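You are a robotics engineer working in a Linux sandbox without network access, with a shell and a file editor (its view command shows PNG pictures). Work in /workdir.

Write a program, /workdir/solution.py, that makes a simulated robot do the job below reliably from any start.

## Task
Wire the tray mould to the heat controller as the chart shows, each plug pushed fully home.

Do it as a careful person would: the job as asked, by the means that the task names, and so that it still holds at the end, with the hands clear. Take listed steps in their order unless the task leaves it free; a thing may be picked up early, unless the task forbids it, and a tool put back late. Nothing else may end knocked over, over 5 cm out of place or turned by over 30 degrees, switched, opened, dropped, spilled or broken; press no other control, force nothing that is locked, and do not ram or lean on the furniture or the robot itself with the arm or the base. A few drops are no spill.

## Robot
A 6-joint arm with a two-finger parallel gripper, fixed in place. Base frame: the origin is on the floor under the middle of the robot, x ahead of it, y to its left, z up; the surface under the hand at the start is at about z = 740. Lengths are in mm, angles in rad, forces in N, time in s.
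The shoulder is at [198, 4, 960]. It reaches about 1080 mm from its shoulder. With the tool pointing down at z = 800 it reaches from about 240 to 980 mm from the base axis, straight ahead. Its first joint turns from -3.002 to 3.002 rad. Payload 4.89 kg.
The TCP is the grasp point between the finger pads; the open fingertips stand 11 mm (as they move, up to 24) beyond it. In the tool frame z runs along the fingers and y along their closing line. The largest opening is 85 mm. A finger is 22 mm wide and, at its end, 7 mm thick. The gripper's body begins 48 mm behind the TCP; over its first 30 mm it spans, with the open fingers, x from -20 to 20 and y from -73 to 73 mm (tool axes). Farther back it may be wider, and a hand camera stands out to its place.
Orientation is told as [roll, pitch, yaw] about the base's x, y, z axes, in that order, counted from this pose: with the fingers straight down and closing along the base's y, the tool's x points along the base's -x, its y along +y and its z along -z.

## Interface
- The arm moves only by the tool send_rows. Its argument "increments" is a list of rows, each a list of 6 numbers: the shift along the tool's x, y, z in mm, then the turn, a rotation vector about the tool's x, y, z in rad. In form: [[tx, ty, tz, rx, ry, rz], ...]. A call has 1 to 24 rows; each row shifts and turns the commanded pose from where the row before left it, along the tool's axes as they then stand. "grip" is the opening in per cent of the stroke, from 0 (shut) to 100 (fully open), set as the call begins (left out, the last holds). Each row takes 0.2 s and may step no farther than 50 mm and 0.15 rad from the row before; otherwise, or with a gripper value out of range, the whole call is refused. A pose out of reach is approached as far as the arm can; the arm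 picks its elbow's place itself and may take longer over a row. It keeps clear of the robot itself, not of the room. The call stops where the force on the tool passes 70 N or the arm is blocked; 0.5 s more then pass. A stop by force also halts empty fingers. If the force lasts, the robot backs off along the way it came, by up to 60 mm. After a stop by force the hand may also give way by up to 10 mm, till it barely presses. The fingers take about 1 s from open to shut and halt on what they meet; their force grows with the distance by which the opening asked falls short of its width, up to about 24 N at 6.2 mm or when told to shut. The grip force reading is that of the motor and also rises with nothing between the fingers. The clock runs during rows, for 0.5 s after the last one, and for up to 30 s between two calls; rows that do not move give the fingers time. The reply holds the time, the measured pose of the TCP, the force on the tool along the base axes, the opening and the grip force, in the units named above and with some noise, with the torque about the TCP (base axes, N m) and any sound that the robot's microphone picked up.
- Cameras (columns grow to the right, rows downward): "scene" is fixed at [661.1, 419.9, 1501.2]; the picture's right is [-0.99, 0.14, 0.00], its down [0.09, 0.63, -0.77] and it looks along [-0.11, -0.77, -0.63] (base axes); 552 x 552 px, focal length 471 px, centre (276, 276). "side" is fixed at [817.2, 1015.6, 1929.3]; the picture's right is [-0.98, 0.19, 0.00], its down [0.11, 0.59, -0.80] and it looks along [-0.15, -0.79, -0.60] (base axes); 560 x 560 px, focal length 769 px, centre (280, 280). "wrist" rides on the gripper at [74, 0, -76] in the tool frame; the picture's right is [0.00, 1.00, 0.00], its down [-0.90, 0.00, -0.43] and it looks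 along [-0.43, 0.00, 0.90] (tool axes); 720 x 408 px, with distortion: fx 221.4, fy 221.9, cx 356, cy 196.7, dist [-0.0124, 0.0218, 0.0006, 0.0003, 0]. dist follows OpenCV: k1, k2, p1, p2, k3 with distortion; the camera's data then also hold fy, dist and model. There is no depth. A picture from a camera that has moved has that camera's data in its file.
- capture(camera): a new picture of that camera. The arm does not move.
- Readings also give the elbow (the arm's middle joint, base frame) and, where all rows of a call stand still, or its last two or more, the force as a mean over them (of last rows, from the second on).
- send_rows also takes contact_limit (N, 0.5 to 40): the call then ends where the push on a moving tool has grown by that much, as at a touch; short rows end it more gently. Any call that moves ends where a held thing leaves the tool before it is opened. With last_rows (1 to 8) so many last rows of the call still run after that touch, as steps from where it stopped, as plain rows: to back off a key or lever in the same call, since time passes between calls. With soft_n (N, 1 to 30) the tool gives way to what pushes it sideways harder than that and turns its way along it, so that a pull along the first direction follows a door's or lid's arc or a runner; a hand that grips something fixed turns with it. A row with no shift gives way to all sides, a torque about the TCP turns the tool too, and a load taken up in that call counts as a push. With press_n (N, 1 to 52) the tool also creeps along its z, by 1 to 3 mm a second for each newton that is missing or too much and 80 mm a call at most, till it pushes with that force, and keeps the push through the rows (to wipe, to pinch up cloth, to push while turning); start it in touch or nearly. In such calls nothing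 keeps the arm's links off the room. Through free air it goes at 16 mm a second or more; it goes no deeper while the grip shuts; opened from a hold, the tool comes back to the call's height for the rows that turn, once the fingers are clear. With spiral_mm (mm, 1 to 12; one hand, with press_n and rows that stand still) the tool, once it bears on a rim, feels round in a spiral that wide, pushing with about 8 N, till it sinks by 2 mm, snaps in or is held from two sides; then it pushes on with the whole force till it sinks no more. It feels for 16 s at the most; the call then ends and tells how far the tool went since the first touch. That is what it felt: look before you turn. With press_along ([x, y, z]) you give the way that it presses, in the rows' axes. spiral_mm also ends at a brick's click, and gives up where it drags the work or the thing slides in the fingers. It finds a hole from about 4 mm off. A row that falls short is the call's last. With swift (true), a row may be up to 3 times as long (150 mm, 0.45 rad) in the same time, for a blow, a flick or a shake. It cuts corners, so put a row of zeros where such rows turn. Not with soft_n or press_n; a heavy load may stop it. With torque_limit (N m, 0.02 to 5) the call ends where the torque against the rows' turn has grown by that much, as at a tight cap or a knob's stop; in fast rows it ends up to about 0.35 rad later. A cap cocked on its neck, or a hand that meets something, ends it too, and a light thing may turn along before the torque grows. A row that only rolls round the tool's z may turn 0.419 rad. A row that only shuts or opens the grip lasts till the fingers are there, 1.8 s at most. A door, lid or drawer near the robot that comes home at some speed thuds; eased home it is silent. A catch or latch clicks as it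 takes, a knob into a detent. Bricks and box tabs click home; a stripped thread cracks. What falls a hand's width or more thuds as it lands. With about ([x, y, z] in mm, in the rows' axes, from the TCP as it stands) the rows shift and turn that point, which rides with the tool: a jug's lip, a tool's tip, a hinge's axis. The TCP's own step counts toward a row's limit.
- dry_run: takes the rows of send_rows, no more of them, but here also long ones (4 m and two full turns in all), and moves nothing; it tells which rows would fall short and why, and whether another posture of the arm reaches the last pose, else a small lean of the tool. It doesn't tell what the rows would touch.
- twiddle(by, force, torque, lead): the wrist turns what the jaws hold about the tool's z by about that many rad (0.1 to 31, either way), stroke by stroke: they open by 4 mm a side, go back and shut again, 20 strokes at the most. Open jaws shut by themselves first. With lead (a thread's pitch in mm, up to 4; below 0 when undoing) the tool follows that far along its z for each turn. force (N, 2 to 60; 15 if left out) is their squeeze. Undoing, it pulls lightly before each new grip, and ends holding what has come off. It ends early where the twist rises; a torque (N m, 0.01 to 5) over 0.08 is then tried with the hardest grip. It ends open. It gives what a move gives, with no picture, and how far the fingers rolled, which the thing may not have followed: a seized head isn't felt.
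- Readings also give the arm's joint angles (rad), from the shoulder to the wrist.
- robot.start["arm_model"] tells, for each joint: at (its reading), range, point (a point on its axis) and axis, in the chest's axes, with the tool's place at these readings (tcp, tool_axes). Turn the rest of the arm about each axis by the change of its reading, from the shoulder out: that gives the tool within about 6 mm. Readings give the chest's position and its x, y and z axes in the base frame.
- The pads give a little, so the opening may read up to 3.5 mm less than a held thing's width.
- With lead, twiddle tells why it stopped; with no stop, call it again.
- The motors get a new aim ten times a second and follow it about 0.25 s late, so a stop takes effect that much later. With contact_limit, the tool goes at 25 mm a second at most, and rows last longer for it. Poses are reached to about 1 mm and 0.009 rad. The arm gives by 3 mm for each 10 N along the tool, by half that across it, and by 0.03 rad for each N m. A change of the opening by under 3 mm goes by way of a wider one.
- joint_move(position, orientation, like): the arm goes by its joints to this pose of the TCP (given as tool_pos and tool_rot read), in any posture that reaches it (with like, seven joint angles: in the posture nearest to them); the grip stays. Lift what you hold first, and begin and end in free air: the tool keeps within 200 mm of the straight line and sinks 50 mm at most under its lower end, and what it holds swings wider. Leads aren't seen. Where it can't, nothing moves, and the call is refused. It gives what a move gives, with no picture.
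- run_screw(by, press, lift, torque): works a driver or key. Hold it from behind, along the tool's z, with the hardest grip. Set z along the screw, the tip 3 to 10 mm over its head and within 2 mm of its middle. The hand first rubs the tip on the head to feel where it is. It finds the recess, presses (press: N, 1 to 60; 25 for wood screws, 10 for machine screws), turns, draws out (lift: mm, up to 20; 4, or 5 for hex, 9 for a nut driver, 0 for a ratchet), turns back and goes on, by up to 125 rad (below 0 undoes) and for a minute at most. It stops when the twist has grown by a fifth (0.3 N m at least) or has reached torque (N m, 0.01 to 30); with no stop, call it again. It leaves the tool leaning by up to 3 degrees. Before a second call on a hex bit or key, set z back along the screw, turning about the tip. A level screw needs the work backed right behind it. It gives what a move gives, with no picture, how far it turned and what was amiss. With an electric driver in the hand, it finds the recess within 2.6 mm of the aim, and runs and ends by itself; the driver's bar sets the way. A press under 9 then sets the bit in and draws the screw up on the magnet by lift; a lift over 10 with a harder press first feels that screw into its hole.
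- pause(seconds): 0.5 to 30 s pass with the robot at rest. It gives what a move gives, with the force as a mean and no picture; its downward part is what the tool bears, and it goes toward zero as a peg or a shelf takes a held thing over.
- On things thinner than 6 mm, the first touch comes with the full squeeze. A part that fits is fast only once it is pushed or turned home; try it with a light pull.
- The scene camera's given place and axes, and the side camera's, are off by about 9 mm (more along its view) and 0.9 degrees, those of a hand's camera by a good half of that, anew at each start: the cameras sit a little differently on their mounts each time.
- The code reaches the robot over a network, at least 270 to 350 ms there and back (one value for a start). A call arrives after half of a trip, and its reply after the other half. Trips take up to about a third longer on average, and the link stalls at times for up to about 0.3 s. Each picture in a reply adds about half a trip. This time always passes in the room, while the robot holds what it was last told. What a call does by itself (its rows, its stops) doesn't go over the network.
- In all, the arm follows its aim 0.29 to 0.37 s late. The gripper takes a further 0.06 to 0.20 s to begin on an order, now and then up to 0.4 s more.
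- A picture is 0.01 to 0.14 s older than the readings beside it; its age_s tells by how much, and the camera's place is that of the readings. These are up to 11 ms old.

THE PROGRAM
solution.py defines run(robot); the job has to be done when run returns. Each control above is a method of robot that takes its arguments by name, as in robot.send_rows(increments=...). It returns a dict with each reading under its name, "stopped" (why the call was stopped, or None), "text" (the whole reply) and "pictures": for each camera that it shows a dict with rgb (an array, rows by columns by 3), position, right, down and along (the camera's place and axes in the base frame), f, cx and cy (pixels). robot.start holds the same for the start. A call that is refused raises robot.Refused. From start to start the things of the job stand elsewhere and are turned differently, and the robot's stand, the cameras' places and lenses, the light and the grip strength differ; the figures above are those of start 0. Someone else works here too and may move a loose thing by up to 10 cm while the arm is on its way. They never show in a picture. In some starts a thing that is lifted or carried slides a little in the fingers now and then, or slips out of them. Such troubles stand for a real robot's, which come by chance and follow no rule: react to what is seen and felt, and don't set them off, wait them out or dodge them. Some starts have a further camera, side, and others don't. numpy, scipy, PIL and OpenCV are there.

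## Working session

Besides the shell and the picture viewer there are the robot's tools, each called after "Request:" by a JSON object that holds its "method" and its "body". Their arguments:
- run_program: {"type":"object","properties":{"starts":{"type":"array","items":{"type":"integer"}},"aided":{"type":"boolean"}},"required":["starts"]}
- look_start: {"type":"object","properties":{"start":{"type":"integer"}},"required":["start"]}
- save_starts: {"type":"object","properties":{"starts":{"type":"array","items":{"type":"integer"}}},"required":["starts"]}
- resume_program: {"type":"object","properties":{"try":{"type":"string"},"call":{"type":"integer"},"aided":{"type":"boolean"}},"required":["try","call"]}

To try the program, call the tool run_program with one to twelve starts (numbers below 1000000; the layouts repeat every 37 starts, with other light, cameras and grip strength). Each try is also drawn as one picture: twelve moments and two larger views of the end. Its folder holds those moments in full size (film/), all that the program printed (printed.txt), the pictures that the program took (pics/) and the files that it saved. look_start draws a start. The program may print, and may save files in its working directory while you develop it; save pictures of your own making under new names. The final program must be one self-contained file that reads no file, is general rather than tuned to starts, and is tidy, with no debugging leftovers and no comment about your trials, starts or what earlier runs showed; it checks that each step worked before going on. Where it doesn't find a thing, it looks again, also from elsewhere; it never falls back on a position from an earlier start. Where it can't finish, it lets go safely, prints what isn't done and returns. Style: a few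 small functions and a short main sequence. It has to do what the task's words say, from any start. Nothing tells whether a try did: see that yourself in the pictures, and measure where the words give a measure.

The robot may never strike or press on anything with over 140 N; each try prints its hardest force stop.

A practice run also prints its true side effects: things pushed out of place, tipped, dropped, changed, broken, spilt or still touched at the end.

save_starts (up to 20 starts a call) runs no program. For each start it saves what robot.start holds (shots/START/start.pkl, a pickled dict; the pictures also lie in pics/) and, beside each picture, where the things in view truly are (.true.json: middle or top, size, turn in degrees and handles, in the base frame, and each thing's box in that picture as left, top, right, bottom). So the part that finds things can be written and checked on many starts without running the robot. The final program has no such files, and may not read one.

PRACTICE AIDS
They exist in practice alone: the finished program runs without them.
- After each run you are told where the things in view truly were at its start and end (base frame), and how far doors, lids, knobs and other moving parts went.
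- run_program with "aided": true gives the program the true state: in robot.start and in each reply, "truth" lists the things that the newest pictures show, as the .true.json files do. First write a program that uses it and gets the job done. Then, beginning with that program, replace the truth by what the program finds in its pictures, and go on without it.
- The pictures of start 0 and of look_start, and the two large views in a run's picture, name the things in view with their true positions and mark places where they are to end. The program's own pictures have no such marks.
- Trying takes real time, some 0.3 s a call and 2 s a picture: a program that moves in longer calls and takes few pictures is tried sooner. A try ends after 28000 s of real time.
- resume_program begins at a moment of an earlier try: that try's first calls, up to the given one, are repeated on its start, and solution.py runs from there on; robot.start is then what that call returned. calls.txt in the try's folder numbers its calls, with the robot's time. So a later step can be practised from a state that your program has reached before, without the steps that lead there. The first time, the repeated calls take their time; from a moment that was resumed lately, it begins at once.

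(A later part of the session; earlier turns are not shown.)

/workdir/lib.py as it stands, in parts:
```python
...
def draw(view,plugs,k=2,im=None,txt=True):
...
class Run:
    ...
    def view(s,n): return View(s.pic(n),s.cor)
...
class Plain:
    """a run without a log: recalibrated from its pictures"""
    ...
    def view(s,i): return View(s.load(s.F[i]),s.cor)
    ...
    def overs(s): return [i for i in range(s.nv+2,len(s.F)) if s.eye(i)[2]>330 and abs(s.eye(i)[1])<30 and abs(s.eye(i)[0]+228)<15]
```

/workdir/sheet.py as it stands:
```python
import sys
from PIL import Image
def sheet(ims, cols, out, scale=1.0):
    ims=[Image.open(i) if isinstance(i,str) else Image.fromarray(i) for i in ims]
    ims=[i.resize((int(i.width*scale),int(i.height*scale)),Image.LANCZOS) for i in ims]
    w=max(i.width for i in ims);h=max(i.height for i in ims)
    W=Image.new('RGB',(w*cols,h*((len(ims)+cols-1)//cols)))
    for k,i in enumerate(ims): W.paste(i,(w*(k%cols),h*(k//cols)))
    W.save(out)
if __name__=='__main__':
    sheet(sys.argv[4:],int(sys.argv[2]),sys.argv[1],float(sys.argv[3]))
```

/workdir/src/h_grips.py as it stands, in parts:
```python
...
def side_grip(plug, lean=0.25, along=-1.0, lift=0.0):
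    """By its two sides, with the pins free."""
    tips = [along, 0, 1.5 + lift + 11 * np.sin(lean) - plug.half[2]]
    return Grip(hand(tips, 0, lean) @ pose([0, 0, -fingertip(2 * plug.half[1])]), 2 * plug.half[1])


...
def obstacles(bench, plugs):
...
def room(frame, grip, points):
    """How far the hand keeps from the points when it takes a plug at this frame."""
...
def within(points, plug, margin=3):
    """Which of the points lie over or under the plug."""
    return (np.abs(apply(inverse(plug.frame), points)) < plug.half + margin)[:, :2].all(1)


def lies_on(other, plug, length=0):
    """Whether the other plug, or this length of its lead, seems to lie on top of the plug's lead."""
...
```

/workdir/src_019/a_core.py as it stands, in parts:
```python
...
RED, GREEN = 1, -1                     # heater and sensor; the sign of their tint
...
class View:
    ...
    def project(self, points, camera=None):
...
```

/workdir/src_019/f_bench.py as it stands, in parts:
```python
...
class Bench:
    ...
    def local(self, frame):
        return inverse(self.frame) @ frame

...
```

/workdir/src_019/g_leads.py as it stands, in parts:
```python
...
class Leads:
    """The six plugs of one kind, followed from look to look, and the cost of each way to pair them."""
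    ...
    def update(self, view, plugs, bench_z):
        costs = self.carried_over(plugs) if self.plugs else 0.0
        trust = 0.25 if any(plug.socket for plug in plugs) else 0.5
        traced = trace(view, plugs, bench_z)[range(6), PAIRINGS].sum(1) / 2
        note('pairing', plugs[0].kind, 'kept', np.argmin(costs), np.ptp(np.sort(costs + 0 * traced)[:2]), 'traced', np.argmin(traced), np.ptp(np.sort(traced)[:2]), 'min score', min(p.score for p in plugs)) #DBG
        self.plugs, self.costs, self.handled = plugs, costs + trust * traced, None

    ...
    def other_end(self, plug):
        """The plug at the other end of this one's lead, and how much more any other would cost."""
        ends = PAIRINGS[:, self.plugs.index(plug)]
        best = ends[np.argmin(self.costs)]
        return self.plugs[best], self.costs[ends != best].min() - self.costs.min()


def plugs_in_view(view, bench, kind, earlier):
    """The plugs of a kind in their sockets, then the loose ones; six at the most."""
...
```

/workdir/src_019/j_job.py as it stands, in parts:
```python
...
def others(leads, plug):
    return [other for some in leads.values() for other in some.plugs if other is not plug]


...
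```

View /workdir/v/a.png

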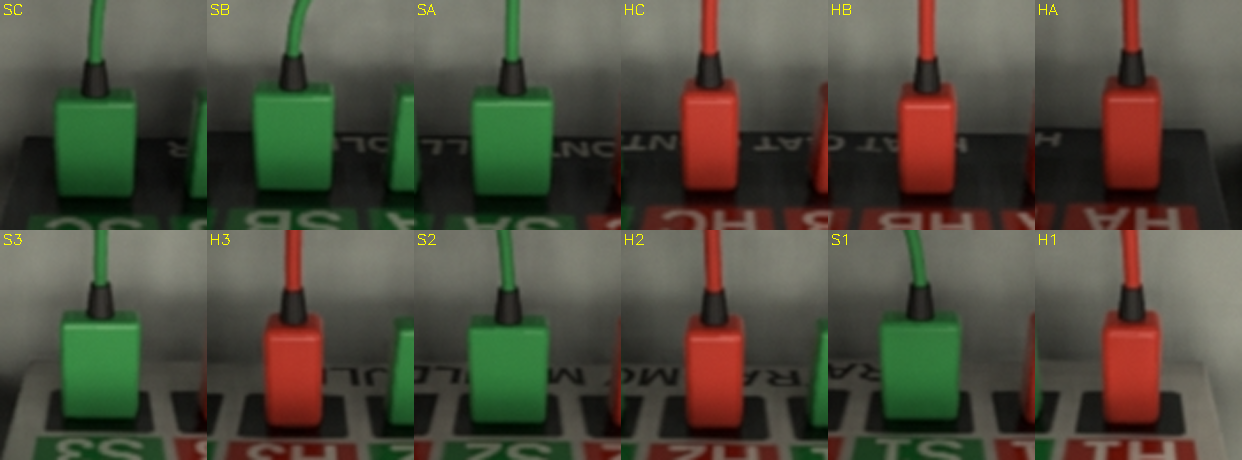

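Request:
{"method": "run_program", "body": {"starts": [185,186,187,188,189,190,191,192,194,195,206,211]}}

```text
start 185: the program ran to its end; ended at 856 s after 461 calls; force stops 0; side effects: none; picture: runs/023_start185/film.png
truly, at the start (base frame, mm): heater lead middle [422.0, -222.0, 744.0]; heater plug middle [610.0, -23.0, 749.0], turned -43.0 degrees; heater plug middle [233.0, -422.0, 749.0], turned 137.0 degrees; sensor lead middle [458.0, -257.0, 744.0]; sensor plug middle [651.0, -62.0, 746.0], turned -45.0 degrees; sensor plug middle [265.0, -451.0, 746.0], turned 133.0 degrees; heater lead middle [478.0, -325.0, 744.0]; heater plug middle [662.0, -123.0, 749.0], turned -49.0 degrees; heater plug middle [295.0, -531.0, 749.0], turned 138.0 degrees; sensor lead middle [386.0, -370.0, 744.0]; sensor plug middle [645.0, -285.0, 747.0], turned -74.0 degrees; sensor plug middle [158.0, -509.0, 746.0], turned 135.0 degrees; heater lead middle [458.0, -419.0, 744.0]; heater plug middle [648.0, -221.0, 749.0], turned -44.0 degrees; heater plug middle [268.0, -617.0, 749.0], turned 136.0 degrees; sensor lead middle [582.0, -371.0, 743.0]
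truly, at the end (base frame, mm): heater lead middle [562.0, -257.0, 764.0]; heater plug middle [768.0, -214.0, 782.0], turned -135.0 degrees; heater plug middle [522.0, -460.0, 782.0], turned -135.0 degrees; sensor lead middle [433.0, -380.0, 762.0]; sensor plug middle [612.0, -369.0, 782.0], turned -135.0 degrees; sensor plug middle [459.0, -522.0, 782.0], turned -135.0 degrees; heater lead middle [489.0, -298.0, 758.0]; heater plug middle [644.0, -338.0, 782.0], turned -135.0 degrees; heater plug middle [553.0, -429.0, 782.0], turned -135.0 degrees; sensor lead middle [462.0, -373.0, 764.0]; sensor plug middle [675.0, -307.0, 782.0], turned -135.0 degrees; sensor plug middle [397.0, -584.0, 782.0], turned -135.0 degrees; heater lead middle [506.0, -303.0, 758.0]; heater plug middle [706.0, -276.0, 783.0], turned -135.0 degrees; heater plug middle [491.0, -491.0, 782.0], turned -135.0 degrees; sensor lead middle [532.0, -348.0, 756.0]
Looking again, since a plug slipped from the fingers.
Looking again, since a plug slipped from the fingers.
All six leads are wired as the chart shows.

start 186: the program ran to its end; ended at 376 s after 193 calls; force stops 0; side effects: none; picture: runs/023_start186/film.png
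truly, at the start (base frame, mm): heater lead middle [556.0, -220.0, 745.0]; heater plug middle [763.0, -44.0, 749.0], turned -45.0 degrees; heater plug middle [345.0, -391.0, 749.0], turned 135.0 degrees; sensor lead middle [498.0, -300.0, 743.0]; sensor plug middle [707.0, -126.0, 747.0], turned -57.0 degrees; sensor plug middle [327.0, -512.0, 746.0], turned 147.0 degrees; heater lead middle [412.0, -347.0, 744.0]; heater plug middle [599.0, -146.0, 749.0], turned -45.0 degrees; heater plug middle [232.0, -554.0, 749.0], turned 142.0 degrees; sensor lead middle [658.0, -356.0, 743.0]; sensor plug middle [848.0, -159.0, 746.0], turned -42.0 degrees; sensor plug middle [474.0, -560.0, 750.0], turned 139.0 degrees; heater lead middle [492.0, -384.0, 744.0]; heater plug middle [679.0, -184.0, 749.0], turned -43.0 degrees; heater plug middle [304.0, -585.0, 749.0], turned 137.0 degrees; sensor lead middle [613.0, -423.0, 744.0]
truly, at the end (base frame, mm): heater lead middle [553.0, -209.0, 744.0]; heater plug middle [763.0, -44.0, 749.0], turned -44.0 degrees; heater plug middle [330.0, -274.0, 685.0], turned 76.0 degrees; sensor lead middle [466.0, -351.0, 754.0]; sensor plug middle [648.0, -404.0, 782.0], turned -135.0 degrees; sensor plug middle [317.0, -527.0, 746.0], turned 148.0 degrees; heater lead middle [498.0, -261.0, 752.0]; heater plug middle [640.0, -107.0, 749.0], turned -79.0 degrees; heater plug middle [589.0, -464.0, 782.0], turned -135.0 degrees; sensor lead middle [658.0, -356.0, 743.0]; sensor plug middle [848.0, -159.0, 746.0], turned -42.0 degrees; sensor plug middle [474.0, -560.0, 750.0], turned 139.0 degrees; heater lead middle [492.0, -384.0, 744.0]; heater plug middle [679.0, -184.0, 749.0], turned -43.0 degrees; heater plug middle [304.0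, -585.0, 749.0], turned 137.0 degrees; sensor lead middle [613.0, -423.0, 744.0]
Looking again, since not all plugs are to be seen.
Looking again, since not all plugs are to be seen.
Looking again, since not all plugs are to be seen.
Looking again, since not all plugs are to be seen.
Looking again, since not all plugs are to be seen.
Looking again, since not all plugs are to be seen.
Looking again, since not all plugs are to be seen.
Looking again, since not all plugs are to be seen.
The wiring is not done: not all plugs are to be seen; sockets still empty: H3, HB, S2, HC, H2, SA, S1, SB, H1, SC.

start 187: the program ran to its end; ended at 865 s after 442 calls; force stops 0; side effects: none; picture: runs/023_start187/film.png
truly, at the start (base frame, mm): heater lead middle [540.0, 32.0, 744.0]; heater plug middle [541.0, 306.0, 749.0], turned 0.0 degrees; heater plug middle [539.0, -243.0, 749.0], turned 180.0 degrees; sensor lead middle [609.0, 247.0, 743.0]; sensor plug middle [628.0, 520.0, 746.0], turned -4.0 degrees; sensor plug middle [590.0, -27.0, 746.0], turned 176.0 degrees; heater lead middle [645.0, 119.0, 744.0]; heater plug middle [649.0, 393.0, 749.0], turned -1.0 degrees; heater plug middle [640.0, -156.0, 749.0], turned 179.0 degrees; sensor lead middle [682.0, 192.0, 743.0]; sensor plug middle [682.0, 466.0, 746.0], turned 0.0 degrees; sensor plug middle [682.0, -82.0, 746.0], turned -180.0 degrees; heater lead middle [762.0, 51.0, 744.0]; heater plug middle [736.0, 324.0, 749.0], turned 5.0 degrees; heater plug middle [785.0, -222.0, 749.0], turned -177.0 degrees; sensor lead middle [767.0, 253.0, 744.0]
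truly, at the end (base frame, mm): heater lead middle [652.0, 201.0, 760.0]; heater plug middle [794.0, 266.0, 782.0], turned -90.0 degrees; heater plug middle [794.0, 138.0, 782.0], turned -90.0 degrees; sensor lead middle [658.0, 111.0, 759.0]; sensor plug middle [794.0, 222.0, 782.0], turned -90.0 degrees; sensor plug middle [794.0, 6.0, 782.0], turned -90.0 degrees; heater lead middle [680.0, 265.0, 760.0]; heater plug middle [794.0, 442.0, 782.0], turned -90.0 degrees; heater plug middle [794.0, 94.0, 782.0], turned -90.0 degrees; sensor lead middle [694.0, 115.0, 763.0]; sensor plug middle [794.0, 310.0, 782.0], turned -90.0 degrees; sensor plug middle [794.0, -82.0, 782.0], turned -90.0 degrees; heater lead middle [675.0, 190.0, 756.0]; heater plug middle [794.0, 354.0, 782.0], turned -90.0 degrees; heater plug middle [794.0, 50.0, 782.0], turned -90.0 degrees; sensor lead middle [717.0, 179.0, 767.0]
All six leads are wired as the chart shows.

start 188: the program ran to its end; ended at 764 s after 410 calls; force stops 0; side effects: none; picture: runs/023_start188/film.png
truly, at the start (base frame, mm): heater lead middle [487.0, -244.0, 744.0]; heater plug middle [684.0, -54.0, 749.0], turned -46.0 degrees; heater plug middle [289.0, -435.0, 749.0], turned 134.0 degrees; sensor lead middle [463.0, -345.0, 743.0]; sensor plug middle [638.0, -134.0, 746.0], turned -39.0 degrees; sensor plug middle [289.0, -557.0, 746.0], turned 143.0 degrees; heater lead middle [558.0, -283.0, 744.0]; heater plug middle [750.0, -87.0, 749.0], turned -43.0 degrees; heater plug middle [371.0, -484.0, 749.0], turned 139.0 degrees; sensor lead middle [583.0, -311.0, 743.0]; sensor plug middle [776.0, -117.0, 746.0], turned -45.0 degrees; sensor plug middle [389.0, -505.0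, 746.0], turned 135.0 degrees; heater lead middle [601.0, -356.0, 744.0]; heater plug middle [791.0, -158.0, 749.0], turned -44.0 degrees; heater plug middle [411.0, -554.0, 749.0], turned 136.0 degrees; sensor lead middle [642.0, -382.0, 743.0]
truly, at the end (base frame, mm): heater lead middle [566.0, -286.0, 759.0]; heater plug middle [714.0, -338.0, 782.0], turned -135.0 degrees; heater plug middle [624.0, -429.0, 781.0], turned -135.0 degrees; sensor lead middle [506.0, -353.0, 758.0]; sensor plug middle [683.0, -369.0, 782.0], turned -135.0 degrees; sensor plug middle [530.0, -522.0, 782.0], turned -135.0 degrees; heater lead middle [580.0, -296.0, 758.0]; heater plug middle [777.0, -276.0, 782.0], turned -135.0 degrees; heater plug middle [562.0, -491.0, 782.0], turned -135.0 degrees; sensor lead middle [550.0, -370.0, 757.0]; sensor plug middle [745.0, -307.0, 782.0], turned -135.0 degrees; sensor plug middle [468.0, -584.0, 781.0], turned -135.0 degrees; heater lead middle [633.0, -275.0, 759.0]; heater plug middle [839.0, -214.0, 782.0], turned -135.0 degrees; heater plug middle [593.0, -460.0, 782.0], turned -135.0 degrees; sensor lead middle [603.0, -348.0, 756.0]
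All six leads are wired as the chart shows.

start 189: the program ran to its end; ended at 721 s after 380 calls; force stops 0; side effects: none; picture: runs/023_start189/film.png
truly, at the start (base frame, mm): heater lead middle [476.0, -367.0, 744.0]; heater plug middle [674.0, -177.0, 749.0], turned -46.0 degrees; heater plug middle [277.0, -556.0, 749.0], turned 134.0 degrees; sensor lead middle [563.0, -362.0, 743.0]; sensor plug middle [757.0, -168.0, 746.0], turned -45.0 degrees; sensor plug middle [369.0, -556.0, 746.0], turned 135.0 degrees; heater lead middle [576.0, -421.0, 744.0]; heater plug middle [761.0, -218.0, 749.0], turned -42.0 degrees; heater plug middle [389.0, -622.0, 749.0], turned 137.0 degrees; sensor lead middle [543.0, -503.0, 743.0]; sensor plug middle [740.0, -312.0, 746.0], turned -47.0 degrees; sensor plug middle [340.0, -684.0, 746.0], turned 121.0 degrees; heater lead middle [631.0, -448.0, 744.0]; heater plug middle [826.0, -255.0, 749.0], turned -45.0 degrees; heater plug middle [436.0, -641.0, 749.0], turned 135.0 degrees; sensor lead middle [675.0, -487.0, 743.0]
truly, at the end (base frame, mm): heater lead middle [602.0, -391.0, 760.0]; heater plug middle [750.0, -444.0, 782.0], turned -135.0 degrees; heater plug middle [659.0, -535.0, 782.0], turned -135.0 degrees; sensor lead middle [545.0, -455.0, 759.0]; sensor plug middle [718.0, -475.0, 782.0], turned -135.0 degrees; sensor plug middle [566.0, -628.0, 782.0], turned -135.0 degrees; heater lead middle [668.0, -364.0, 761.0]; heater plug middle [874.0, -320.0, 782.0], turned -135.0 degrees; heater plug middle [628.0, -566.0, 782.0], turned -135.0 degrees; sensor lead middle [570.0, -480.0, 762.0]; sensor plug middle [781.0, -413.0, 782.0], turned -135.0 degrees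; sensor plug middle [504.0, -690.0, 782.0], turned -135.0 degrees; heater lead middle [615.0, -406.0, 757.0]; heater plug middle [812.0, -382.0, 782.0], turned -135.0 degrees; heater plug middle [597.0, -597.0, 782.0], turned -135.0 degrees; sensor lead middle [639.0, -454.0, 756.0]
All six leads are wired as the chart shows.

start 190: the program ran to its end; ended at 777 s after 390 calls; force stops 0; side effects: none; picture: runs/023_start190/film.png
truly, at the start (base frame, mm): heater lead middle [601.0, -215.0, 744.0]; heater plug middle [809.0, -36.0, 749.0], turned -49.0 degrees; heater plug middle [393.0, -394.0, 749.0], turned 131.0 degrees; sensor lead middle [704.0, -202.0, 743.0]; sensor plug middle [922.0, -37.0, 746.0], turned -53.0 degrees; sensor plug middle [486.0, -367.0, 746.0], turned 127.0 degrees; heater lead middle [570.0, -343.0, 745.0]; heater plug middle [760.0, -145.0, 749.0], turned -44.0 degrees; heater plug middle [380.0, -541.0, 749.0], turned 136.0 degrees; sensor lead middle [653.0, -311.0, 743.0]; sensor plug middle [847.0, -117.0, 746.0], turned -45.0 degrees; sensor plug middle [460.0, -505.0, 746.0], turned 135.0 degrees; heater lead middle [688.0, -380.0, 744.0]; heater plug middle [899.0, -204.0, 749.0], turned -50.0 degrees; heater plug middle [478.0, -556.0, 749.0], turned 130.0 degrees; sensor lead middle [772.0, -347.0, 743.0]
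truly, at the end (base frame, mm): heater lead middle [640.0, -282.0, 760.0]; heater plug middle [785.0, -338.0, 782.0], turned -135.0 degrees; heater plug middle [695.0, -429.0, 782.0], turned -135.0 degrees; sensor lead middle [611.0, -338.0, 756.0]; sensor plug middle [754.0, -369.0, 782.0], turned -135.0 degrees; sensor plug middle [601.0, -522.0, 782.0], turned -135.0 degrees; heater lead middle [704.0, -258.0, 760.0]; heater plug middle [910.0, -214.0, 782.0], turned -135.0 degrees; heater plug middle [664.0, -460.0, 782.0], turned -135.0 degrees; sensor lead middle [623.0, -377.0, 755.0]; sensor plug middle [816.0, -307.0, 782.0], turned -135.0 degrees; sensor plug middle [539.0, -584.0, 782.0], turned -135.0 degrees; heater lead middle [650.0, -332.0, 758.0]; heater plug middle [847.0, -276.0, 782.0], turned -135.0 degrees; heater plug middle [632.0, -491.0, 782.0], turned -135.0 degrees; sensor lead middle [681.0, -346.0, 759.0]
All six leads are wired as the chart shows.

start 191: the program ran to its end; ended at 835 s after 441 calls; force stops 0; side effects: none; picture: runs/023_start191/film.png
truly, at the start (base frame, mm): heater lead middle [524.0, -341.0, 744.0]; heater plug middle [703.0, -133.0, 749.0], turned -41.0 degrees; heater plug middle [346.0, -549.0, 749.0], turned 139.0 degrees; sensor lead middle [614.0, -310.0, 743.0]; sensor plug middle [813.0, -122.0, 746.0], turned -47.0 degrees; sensor plug middle [415.0, -498.0, 746.0], turned 133.0 degrees; heater lead middle [568.0, -426.0, 744.0]; heater plug middle [748.0, -219.0, 749.0], turned -41.0 degrees; heater plug middle [388.0, -633.0, 749.0], turned 139.0 degrees; sensor lead middle [699.0, -390.0, 743.0]; sensor plug middle [905.0, -214.0, 746.0], turned -45.0 degrees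; sensor plug middle [480.0, -552.0, 746.0], turned 129.0 degrees; heater lead middle [644.0, -478.0, 745.0]; heater plug middle [811.0, -265.0, 749.0], turned -29.0 degrees; heater plug middle [452.0, -672.0, 749.0], turned 139.0 degrees; sensor lead middle [612.0, -555.0, 743.0]
truly, at the end (base frame, mm): heater lead middle [668.0, -363.0, 764.0]; heater plug middle [874.0, -320.0, 782.0], turned -135.0 degrees; heater plug middle [628.0, -566.0, 782.0], turned -135.0 degrees; sensor lead middle [554.0, -449.0, 760.0]; sensor plug middle [719.0, -475.0, 782.0], turned -135.0 degrees; sensor plug middle [566.0, -628.0, 782.0], turned -135.0 degrees; heater lead middle [602.0, -392.0, 757.0]; heater plug middle [750.0, -444.0, 782.0], turned -135.0 degrees; heater plug middle [659.0, -535.0, 782.0], turned -135.0 degrees; sensor lead middle [634.0, -447.0, 761.0]; sensor plug middle [843.0, -351.0, 782.0], turned -135.0 degrees; sensor plug middle [534.0, -659.0, 782.0], turned -135.0 degrees; heater lead middle [619.0, -431.0, 757.0]; heater plug middle [812.0, -382.0, 782.0], turned -135.0 degrees; heater plug middle [597.0, -597.0, 782.0], turned -135.0 degrees; sensor lead middle [573.0, -483.0, 755.0]
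All six leads are wired as the chart shows.

start 192: the program ran to its end; ended at 768 s after 424 calls; force stops 0; side effects: none; picture: runs/023_start192/film.png
truly, at the start (base frame, mm): heater lead middle [331.0, 408.0, 744.0]; heater plug middle [122.0, 585.0, 749.0], turned 50.0 degrees; heater plug middle [541.0, 231.0, 749.0], turned -130.0 degrees; sensor lead middle [256.0, 528.0, 743.0]; sensor plug middle [62.0, 721.0, 746.0], turned 45.0 degrees; sensor plug middle [450.0, 334.0, 746.0], turned -135.0 degrees; heater lead middle [288.0, 584.0, 744.0]; heater plug middle [108.0, 792.0, 749.0], turned 41.0 degrees; heater plug middle [467.0, 377.0, 749.0], turned -139.0 degrees; sensor lead middle [382.0, 504.0, 744.0]; sensor plug middle [184.0, 693.0, 749.0], turned 51.0 degrees; sensor plug middle [571.0, 306.0, 746.0], turned -136.0 degrees; heater lead middle [379.0, 586.0, 744.0]; heater plug middle [186.0, 782.0, 749.0], turned 45.0 degrees; heater plug middle [572.0, 391.0, 749.0], turned -135.0 degrees; sensor lead middle [394.0, 635.0, 743.0]
truly, at the end (base frame, mm): heater lead middle [287.0, 565.0, 759.0]; heater plug middle [338.0, 714.0, 782.0], turned -45.0 degrees; heater plug middle [429.0, 624.0, 782.0], turned -45.0 degrees; sensor lead middle [348.0, 512.0, 758.0]; sensor plug middle [369.0, 683.0, 782.0], turned -45.0 degrees; sensor plug middle [522.0, 530.0, 782.0], turned -45.0 degrees; heater lead middle [259.0, 634.0, 758.0]; heater plug middle [214.0, 839.0, 782.0], turned -45.0 degrees; heater plug middle [460.0, 593.0, 782.0], turned -45.0 degrees; sensor lead middle [369.0, 545.0, 757.0]; sensor plug middle [307.0, 745.0, 782.0], turned -45.0 degrees; sensor plug middle [584.0, 468.0,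 781.0], turned -45.0 degrees; heater lead middle [319.0, 573.0, 758.0]; heater plug middle [276.0, 777.0, 782.0], turned -45.0 degrees; heater plug middle [491.0, 562.0, 782.0], turned -45.0 degrees; sensor lead middle [346.0, 601.0, 761.0]
Looking again, since a plug slipped from the fingers.
All six leads are wired as the chart shows.

start 194: the program ran to its end; ended at 817 s after 414 calls; force stops 0; side effects: none; picture: runs/023_start194/film.png
truly, at the start (base frame, mm): heater lead middle [450.0, -361.0, 744.0]; heater plug middle [627.0, -151.0, 749.0], turned -40.0 degrees; heater plug middle [273.0, -571.0, 749.0], turned 140.0 degrees; sensor lead middle [572.0, -281.0, 743.0]; sensor plug middle [762.0, -83.0, 746.0], turned -44.0 degrees; sensor plug middle [382.0, -478.0, 746.0], turned 136.0 degrees; heater lead middle [638.0, -322.0, 744.0]; heater plug middle [847.0, -144.0, 749.0], turned -50.0 degrees; heater plug middle [429.0, -500.0, 749.0], turned 130.0 degrees; sensor lead middle [519.0, -473.0, 743.0]; sensor plug middle [719.0, -285.0, 746.0], turned -47.0 degrees; sensor plug middle [327.0, -669.0, 746.0], turned 137.0 degrees; heater lead middle [616.0, -488.0, 745.0]; heater plug middle [776.0, -267.0, 749.0], turned -39.0 degrees; heater plug middle [421.0, -676.0, 749.0], turned 125.0 degrees; sensor lead middle [671.0, -405.0, 743.0]
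truly, at the end (base frame, mm): heater lead middle [562.0, -362.0, 760.0]; heater plug middle [715.0, -409.0, 782.0], turned -135.0 degrees; heater plug middle [624.0, -500.0, 782.0], turned -135.0 degrees; sensor lead middle [515.0, -417.0, 758.0]; sensor plug middle [683.0, -440.0, 782.0], turned -135.0 degrees; sensor plug middle [530.0, -593.0, 782.0], turned -135.0 degrees; heater lead middle [634.0, -328.0, 758.0]; heater plug middle [839.0, -285.0, 782.0], turned -135.0 degrees; heater plug middle [593.0, -531.0, 782.0], turned -135.0 degrees; sensor lead middle [540.0, -444.0, 757.0]; sensor plug middle [745.0, -378.0, 782.0], turned -135.0 degrees; sensor plug middle [468.0, -655.0, 782.0], turned -135.0 degrees; heater lead middle [583.0, -386.0, 757.0]; heater plug middle [777.0, -347.0, 782.0], turned -135.0 degrees; heater plug middle [562.0, -562.0, 782.0], turned -135.0 degrees; sensor lead middle [603.0, -418.0, 758.0]
All six leads are wired as the chart shows.

start 195: the program ran to its end; ended at 797 s after 430 calls; force stops 0; side effects: none; picture: runs/023_start195/film.png
truly, at the start (base frame, mm): heater lead middle [547.0, -219.0, 744.0]; heater plug middle [745.0, -29.0, 749.0], turned -46.0 degrees; heater plug middle [349.0, -409.0, 749.0], turned 134.0 degrees; sensor lead middle [598.0, -256.0, 743.0]; sensor plug middle [792.0, -62.0, 746.0], turned -45.0 degrees; sensor plug middle [404.0, -450.0, 746.0], turned 135.0 degrees; heater lead middle [694.0, -237.0, 746.0]; heater plug middle [939.0, -114.0, 749.0], turned -61.0 degrees; heater plug middle [441.0, -342.0, 749.0], turned 110.0 degrees; sensor lead middle [652.0, -312.0, 743.0]; sensor plug middle [846.0, -119.0, 746.0], turned -45.0 degrees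; sensor plug middle [459.0, -506.0, 746.0], turned 135.0 degrees; heater lead middle [554.0, -401.0, 745.0]; heater plug middle [786.0, -256.0, 749.0], turned -54.0 degrees; heater plug middle [325.0, -551.0, 749.0], turned 127.0 degrees; sensor lead middle [683.0, -415.0, 743.0]
truly, at the end (base frame, mm): heater lead middle [704.0, -257.0, 763.0]; heater plug middle [910.0, -214.0, 782.0], turned -135.0 degrees; heater plug middle [664.0, -460.0, 782.0], turned -135.0 degrees; sensor lead middle [577.0, -354.0, 760.0]; sensor plug middle [754.0, -369.0, 782.0], turned -135.0 degrees; sensor plug middle [601.0, -522.0, 782.0], turned -135.0 degrees; heater lead middle [658.0, -305.0, 760.0]; heater plug middle [847.0, -276.0, 782.0], turned -135.0 degrees; heater plug middle [632.0, -491.0, 782.0], turned -135.0 degrees; sensor lead middle [619.0, -368.0, 759.0]; sensor plug middle [816.0, -307.0, 782.0], turned -135.0 degrees; sensor plug middle [539.0, -584.0, 782.0], turned -135.0 degrees; heater lead middle [617.0, -324.0, 758.0]; heater plug middle [785.0, -338.0, 782.0], turned -135.0 degrees; heater plug middle [695.0, -429.0, 782.0], turned -135.0 degrees; sensor lead middle [672.0, -346.0, 762.0]
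All six leads are wired as the chart shows.

start 206: the program ran to its end; ended at 950 s after 491 calls; force stops 0; side effects: none; picture: runs/023_start206/film.png
truly, at the start (base frame, mm): heater lead middle [466.0, -447.0, 744.0]; heater plug middle [628.0, -226.0, 749.0], turned -38.0 degrees; heater plug middle [311.0, -673.0, 749.0], turned 142.0 degrees; sensor lead middle [564.0, -364.0, 743.0]; sensor plug middle [757.0, -168.0, 746.0], turned -45.0 degrees; sensor plug middle [371.0, -557.0, 747.0], turned 131.0 degrees; heater lead middle [568.0, -434.0, 744.0]; heater plug middle [758.0, -237.0, 749.0], turned -41.0 degrees; heater plug middle [393.0, -642.0, 749.0], turned 151.0 degrees; sensor lead middle [668.0, -379.0, 743.0]; sensor plug middle [864.0, -188.0, 746.0], turned -46.0 degrees; sensor plug middle [470.0, -567.0, 746.0], turned 128.0 degrees; heater lead middle [572.0, -554.0, 744.0]; heater plug middle [751.0, -346.0, 749.0], turned -41.0 degrees; heater plug middle [393.0, -763.0, 749.0], turned 139.0 degrees; sensor lead middle [738.0, -443.0, 743.0]
truly, at the end (base frame, mm): heater lead middle [613.0, -403.0, 764.0]; heater plug middle [812.0, -382.0, 782.0], turned -135.0 degrees; heater plug middle [597.0, -597.0, 782.0], turned -135.0 degrees; sensor lead middle [545.0, -457.0, 760.0]; sensor plug middle [718.0, -475.0, 782.0], turned -135.0 degrees; sensor plug middle [566.0, -628.0, 782.0], turned -135.0 degrees; heater lead middle [604.0, -390.0, 758.0]; heater plug middle [750.0, -444.0, 782.0], turned -135.0 degrees; heater plug middle [659.0, -535.0, 782.0], turned -135.0 degrees; sensor lead middle [589.0, -477.0, 757.0]; sensor plug middle [781.0, -413.0, 782.0], turned -135.0 degrees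; sensor plug middle [503.0, -690.0, 782.0], turned -135.0 degrees; heater lead middle [669.0, -381.0, 759.0]; heater plug middle [874.0, -320.0, 782.0], turned -135.0 degrees; heater plug middle [628.0, -566.0, 782.0], turned -135.0 degrees; sensor lead middle [641.0, -454.0, 758.0]
All six leads are wired as the chart shows.

start 211: the program ran to its end; ended at 866 s after 454 calls; force stops 0; side effects: none; picture: runs/023_start211/film.png
truly, at the start (base frame, mm): heater lead middle [388.0, -373.0, 744.0]; heater plug middle [571.0, -169.0, 749.0], turned -42.0 degrees; heater plug middle [205.0, -578.0, 749.0], turned 138.0 degrees; sensor lead middle [566.0, -280.0, 744.0]; sensor plug middle [796.0, -133.0, 746.0], turned -57.0 degrees; sensor plug middle [329.0, -417.0, 750.0], turned 117.0 degrees; heater lead middle [466.0, -368.0, 745.0]; heater plug middle [661.0, -176.0, 749.0], turned -49.0 degrees; heater plug middle [272.0, -563.0, 749.0], turned 135.0 degrees; sensor lead middle [500.0, -372.0, 744.0]; sensor plug middle [636.0, -139.0, 747.0], turned -19.0 degrees; sensor plug middle [318.0, -576.0, 746.0], turned 135.0 degrees; heater lead middle [446.0, -503.0, 744.0]; heater plug middle [643.0, -311.0, 749.0], turned -46.0 degrees; heater plug middle [250.0, -694.0, 749.0], turned 134.0 degrees; sensor lead middle [603.0, -393.0, 743.0]
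truly, at the end (base frame, mm): heater lead middle [506.0, -371.0, 762.0]; heater plug middle [706.0, -347.0, 782.0], turned -135.0 degrees; heater plug middle [491.0, -562.0, 782.0], turned -135.0 degrees; sensor lead middle [481.0, -439.0, 763.0]; sensor plug middle [675.0, -377.0, 782.0], turned -135.0 degrees; sensor plug middle [397.0, -655.0, 782.0], turned -135.0 degrees; heater lead middle [499.0, -354.0, 758.0]; heater plug middle [644.0, -409.0, 782.0], turned -135.0 degrees; heater plug middle [553.0, -500.0, 782.0], turned -135.0 degrees; sensor lead middle [501.0, -438.0, 757.0]; sensor plug middle [612.0, -439.0, 782.0], turned -136.0 degrees; sensor plug middle [460.0, -593.0, 782.0], turned -135.0 degrees; heater lead middle [563.0, -349.0, 759.0]; heater plug middle [768.0, -285.0, 782.0], turned -135.0 degrees; heater plug middle [522.0, -531.0, 782.0], turned -135.0 degrees; sensor lead middle [538.0, -419.0, 760.0]
All six leads are wired as the chart shows.
```

```bash
cd /workdir && cp solution.py solution_023.py && cp -r src src_023 && python - <<'E'
from lib import *
r=Plain('023_start186');print(r.good)
O=r.overs()[:3];print(O)
ims=[]
for i in O[:2]+list(range(O[1]+1,O[2]+1)):
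    v=r.view(i);im=draw(v,[],1)[:300,40:680].copy();cv2.putText(im,str(i),(2,14),0,.5,(255,255,0));ims.append(im)
sheet(ims,2,'v/a.png')
E
```

```text
[45, 44]
[18, 26, 33]
```

View /workdir/v/a.png

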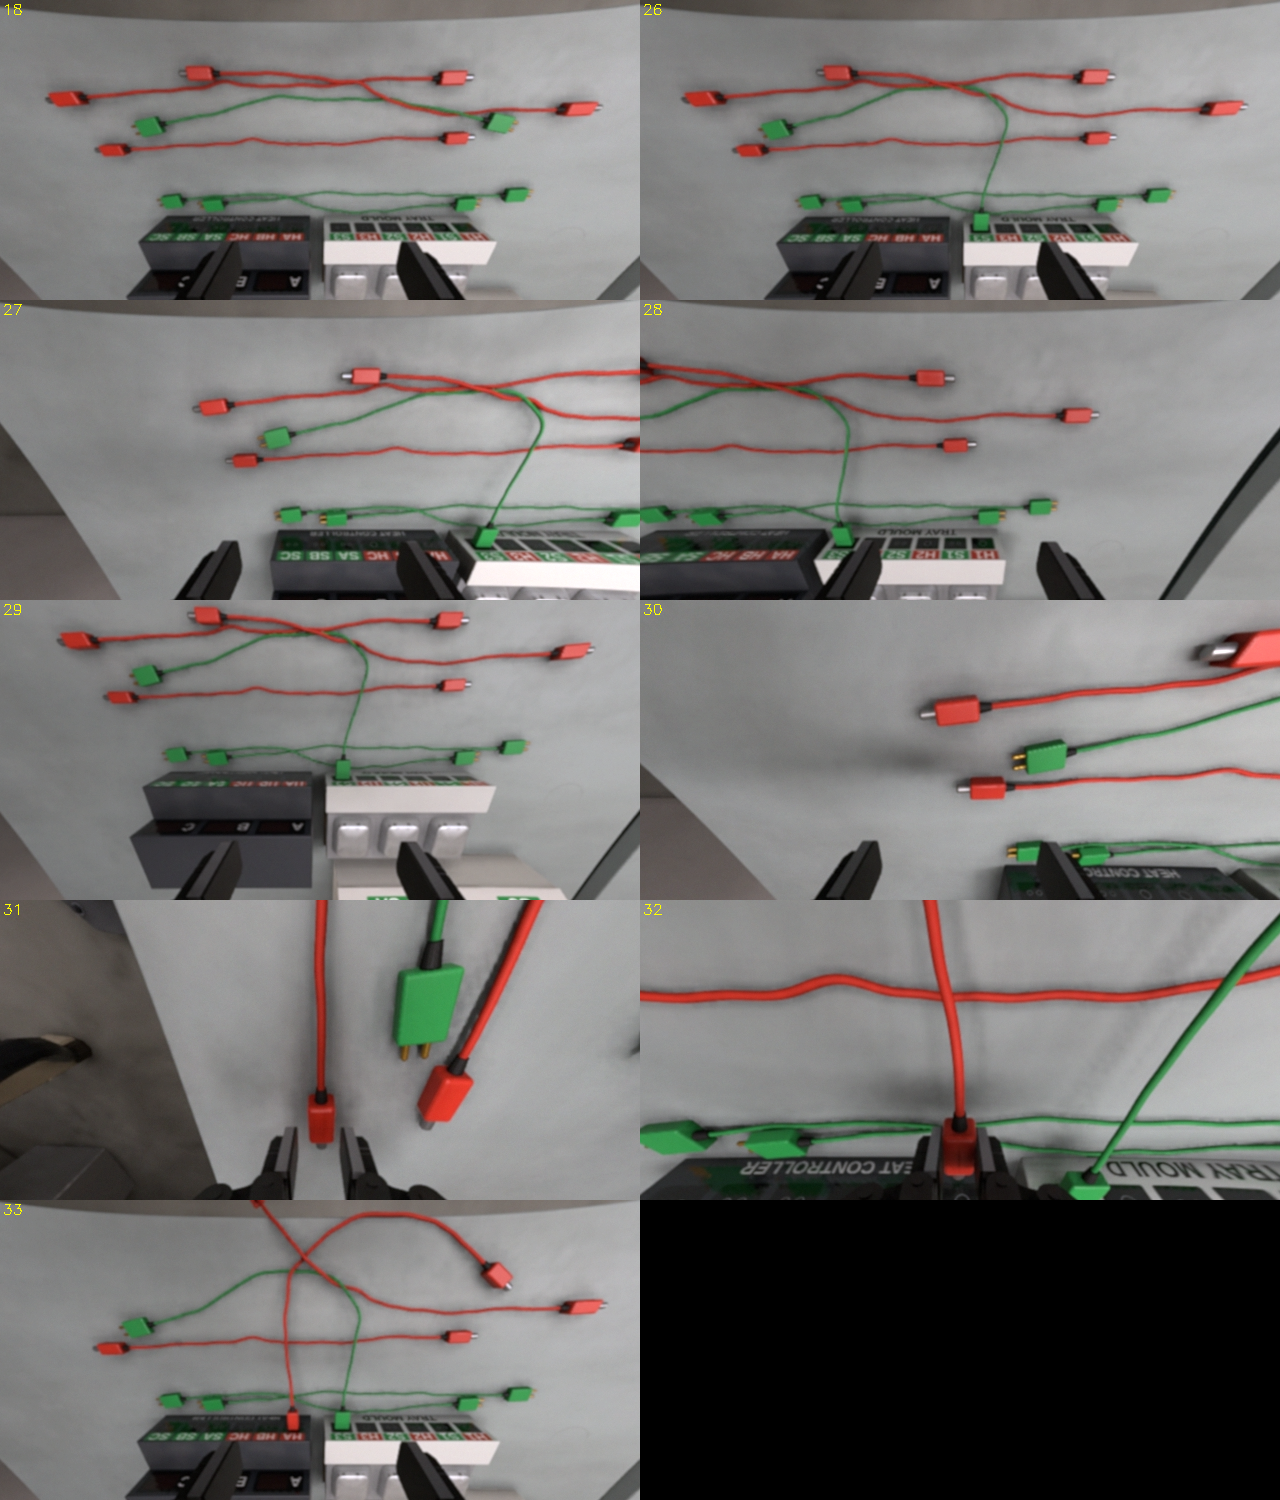

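```bash
cd /workdir && cat > t33.py <<'E'
from lib import *
import lib
lib.keep=lambda *a:None
r=Plain('023_start186');b=r.bench
leads={RED:Leads(),GREEN:Leads()}
def surv(I):
    best={k:(0,None,None) for k in leads}
    for i in I:
        v=r.view(i)
        for k in leads:
            P=plugs_in_view(v,b,k,leads[k].plugs);c=min(p.score for p in P) if len(P)==6 else 0
            print(i,k,round(c,2));best[k]=max(best[k],(c,v,P),key=lambda s:s[0])
    for k,(_,v,P) in best.items(): leads[k].update(v,P,b.frame[2,3])
    return best
surv([18]);b.sockets[0].filled=True;best=surv([26,27,28,29])
v=best[RED][1];im=draw(v,leads[RED].plugs,3)
for j,p in enumerate(leads[RED].plugs):
    for q in (v.project(p.lead)+.5)*3-.5: cv2.circle(im,tuple(np.int32(q)),1,[(0,0,255),(255,255,0),(0,255,255),(0,0,0),(255,255,255),(255,0,255)][j],-1)
    O=others(leads,p)
    print(j,b.local(p.frame)[:2,3],'end',leads[RED].plugs.index(leads[RED].other_end(p)[0]),'room %.1f'%room(p.frame,side_grip(p),obstacles(b,O)),'within',[int(within(o.lead,p).any()) for o in O],'on it',[int(lies_on(o,p,130)) for o in O])
Image.fromarray(im[:420,250:1950]).save('v/a.png')
E
python t33.py; cat t30.py | head -40; sed -n '/===== HA/,/PLUG HA/p' runs/020_start112/out.txt
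```

```text
18 1 0.82
18 -1 0.5
pairing 1 kept 0 0.0 traced 7 57.92605476894309 min score 0.8203163
pairing -1 kept 0 0.0 traced 12 48.61826778475676 min score 0.501889
26 1 0.86
26 -1 0.53
27 1 0
27 -1 0
28 1 0
28 -1 0
29 1 0.75
29 -1 0.59
pairing 1 kept 7 18.337503911497475 traced 7 56.0165316138948 min score 0.85712826
pairing -1 kept 2 10.36699244324425 traced 2 49.8065599200209 min score 0.5913739
0 [-232.91  189.08] end 3 room 29.6 within [0, 0, 0, 0, 0, 0, 0, 0, 0, 0, 0] on it [0, 0, 0, 0, 1, 0, 0, 0, 0, 0, 0]
1 [-149.23  219.02] end 4 room 29.1 within [0, 0, 0, 0, 0, 0, 0, 0, 0, 0, 0] on it [0, 0, 0, 0, 0, 0, 0, 0, 0, 0, 0]
2 [-188.53  378.38] end 5 room 30.3 within [0, 0, 0, 0, 0, 0, 0, 0, 0, 0, 0] on it [0, 0, 0, 0, 0, 0, 0, 0, 0, 0, 0]
3 [-204.17 -357.13] end 0 room 22.9 within [0, 0, 0, 0, 0, 0, 0, 0, 0, 0, 0] on it [0, 0, 0, 0, 0, 0, 0, 0, 0, 0, 0]
4 [-130.09 -327.72] end 1 room 7.5 within [0, 0, 0, 0, 0, 0, 0, 0, 0, 0, 0] on it [0, 0, 0, 0, 0, 0, 0, 0, 0, 0, 0]
5 [-239.   -162.56] end 2 room 67.9 within [0, 0, 0, 0, 0, 0, 0, 0, 0, 0, 0] on it [1, 0, 0, 0, 0, 0, 0, 0, 0, 0, 0]
# what the present rules would do in logged states
from lib import *
import lib
def state(r,n):
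    S=dict(r.tags('state'))[n];v=r.view(n);leads={};by={s.name:s for s in r.bench.sockets}
    for a,b in zip('H1 S1 H2 S2 H3 S3'.split(),'HB SB HC SC HA SA'.split()): by[a].partner,by[b].partner=by[b],by[a]
    for s in by.values(): s.filled=False
    for k,P,c in zip((RED,GREEN),*S):
        L=leads[k]=Leads();L.costs=c;L.plugs=[Plug(**{**p,'socket':by.get(p['socket'])},overview=v,close_view=v) for p in P]
        for p in L.plugs:
            if p.socket: p.socket.filled=True
    return leads,v,next(s for s in r.bench.sockets if not s.filled)
if __name__=='__main__':
    ims=[]
    for name,n in (('018_start99',38),('018_start99',65),('018_start99',141),('018_start99',170),('018_start105',140),('018_start105',155),('015_start63',65),('018_start108',193),('018_start96',137)):
        r=Run(name);leads,v,s=state(r,n);w=choose_plug(r.bench,leads,s);lib.covered=lambda p:False
        D=list(in_danger(None,r.bench,leads,w))+list(stranded(r.bench,leads,w,s));P=[w]
        for p in D[:1]: P+=[replace(p,frame=f) for f in free_places(r.bench,p,leads[p.kind].other_end(p)[0],others(leads,p),s)[:1]]
        print(name,n,s.name,[r.bench.local(p.frame)[:2,3].round() for p in P],[r.bench.local(p.frame)[:2,3].round() for p in D])
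        ims.append(draw(v,P,1,txt=False)[20:250,90:630])
    sheet(ims,3,'v/plan.png')
[64 113] ===== HA
[66 119] close [-204.2 -355.9    9.     0.1   -0.1  -84. ] 9.0 1.0 way 2.0
[66 119] PLUG HA 1
```

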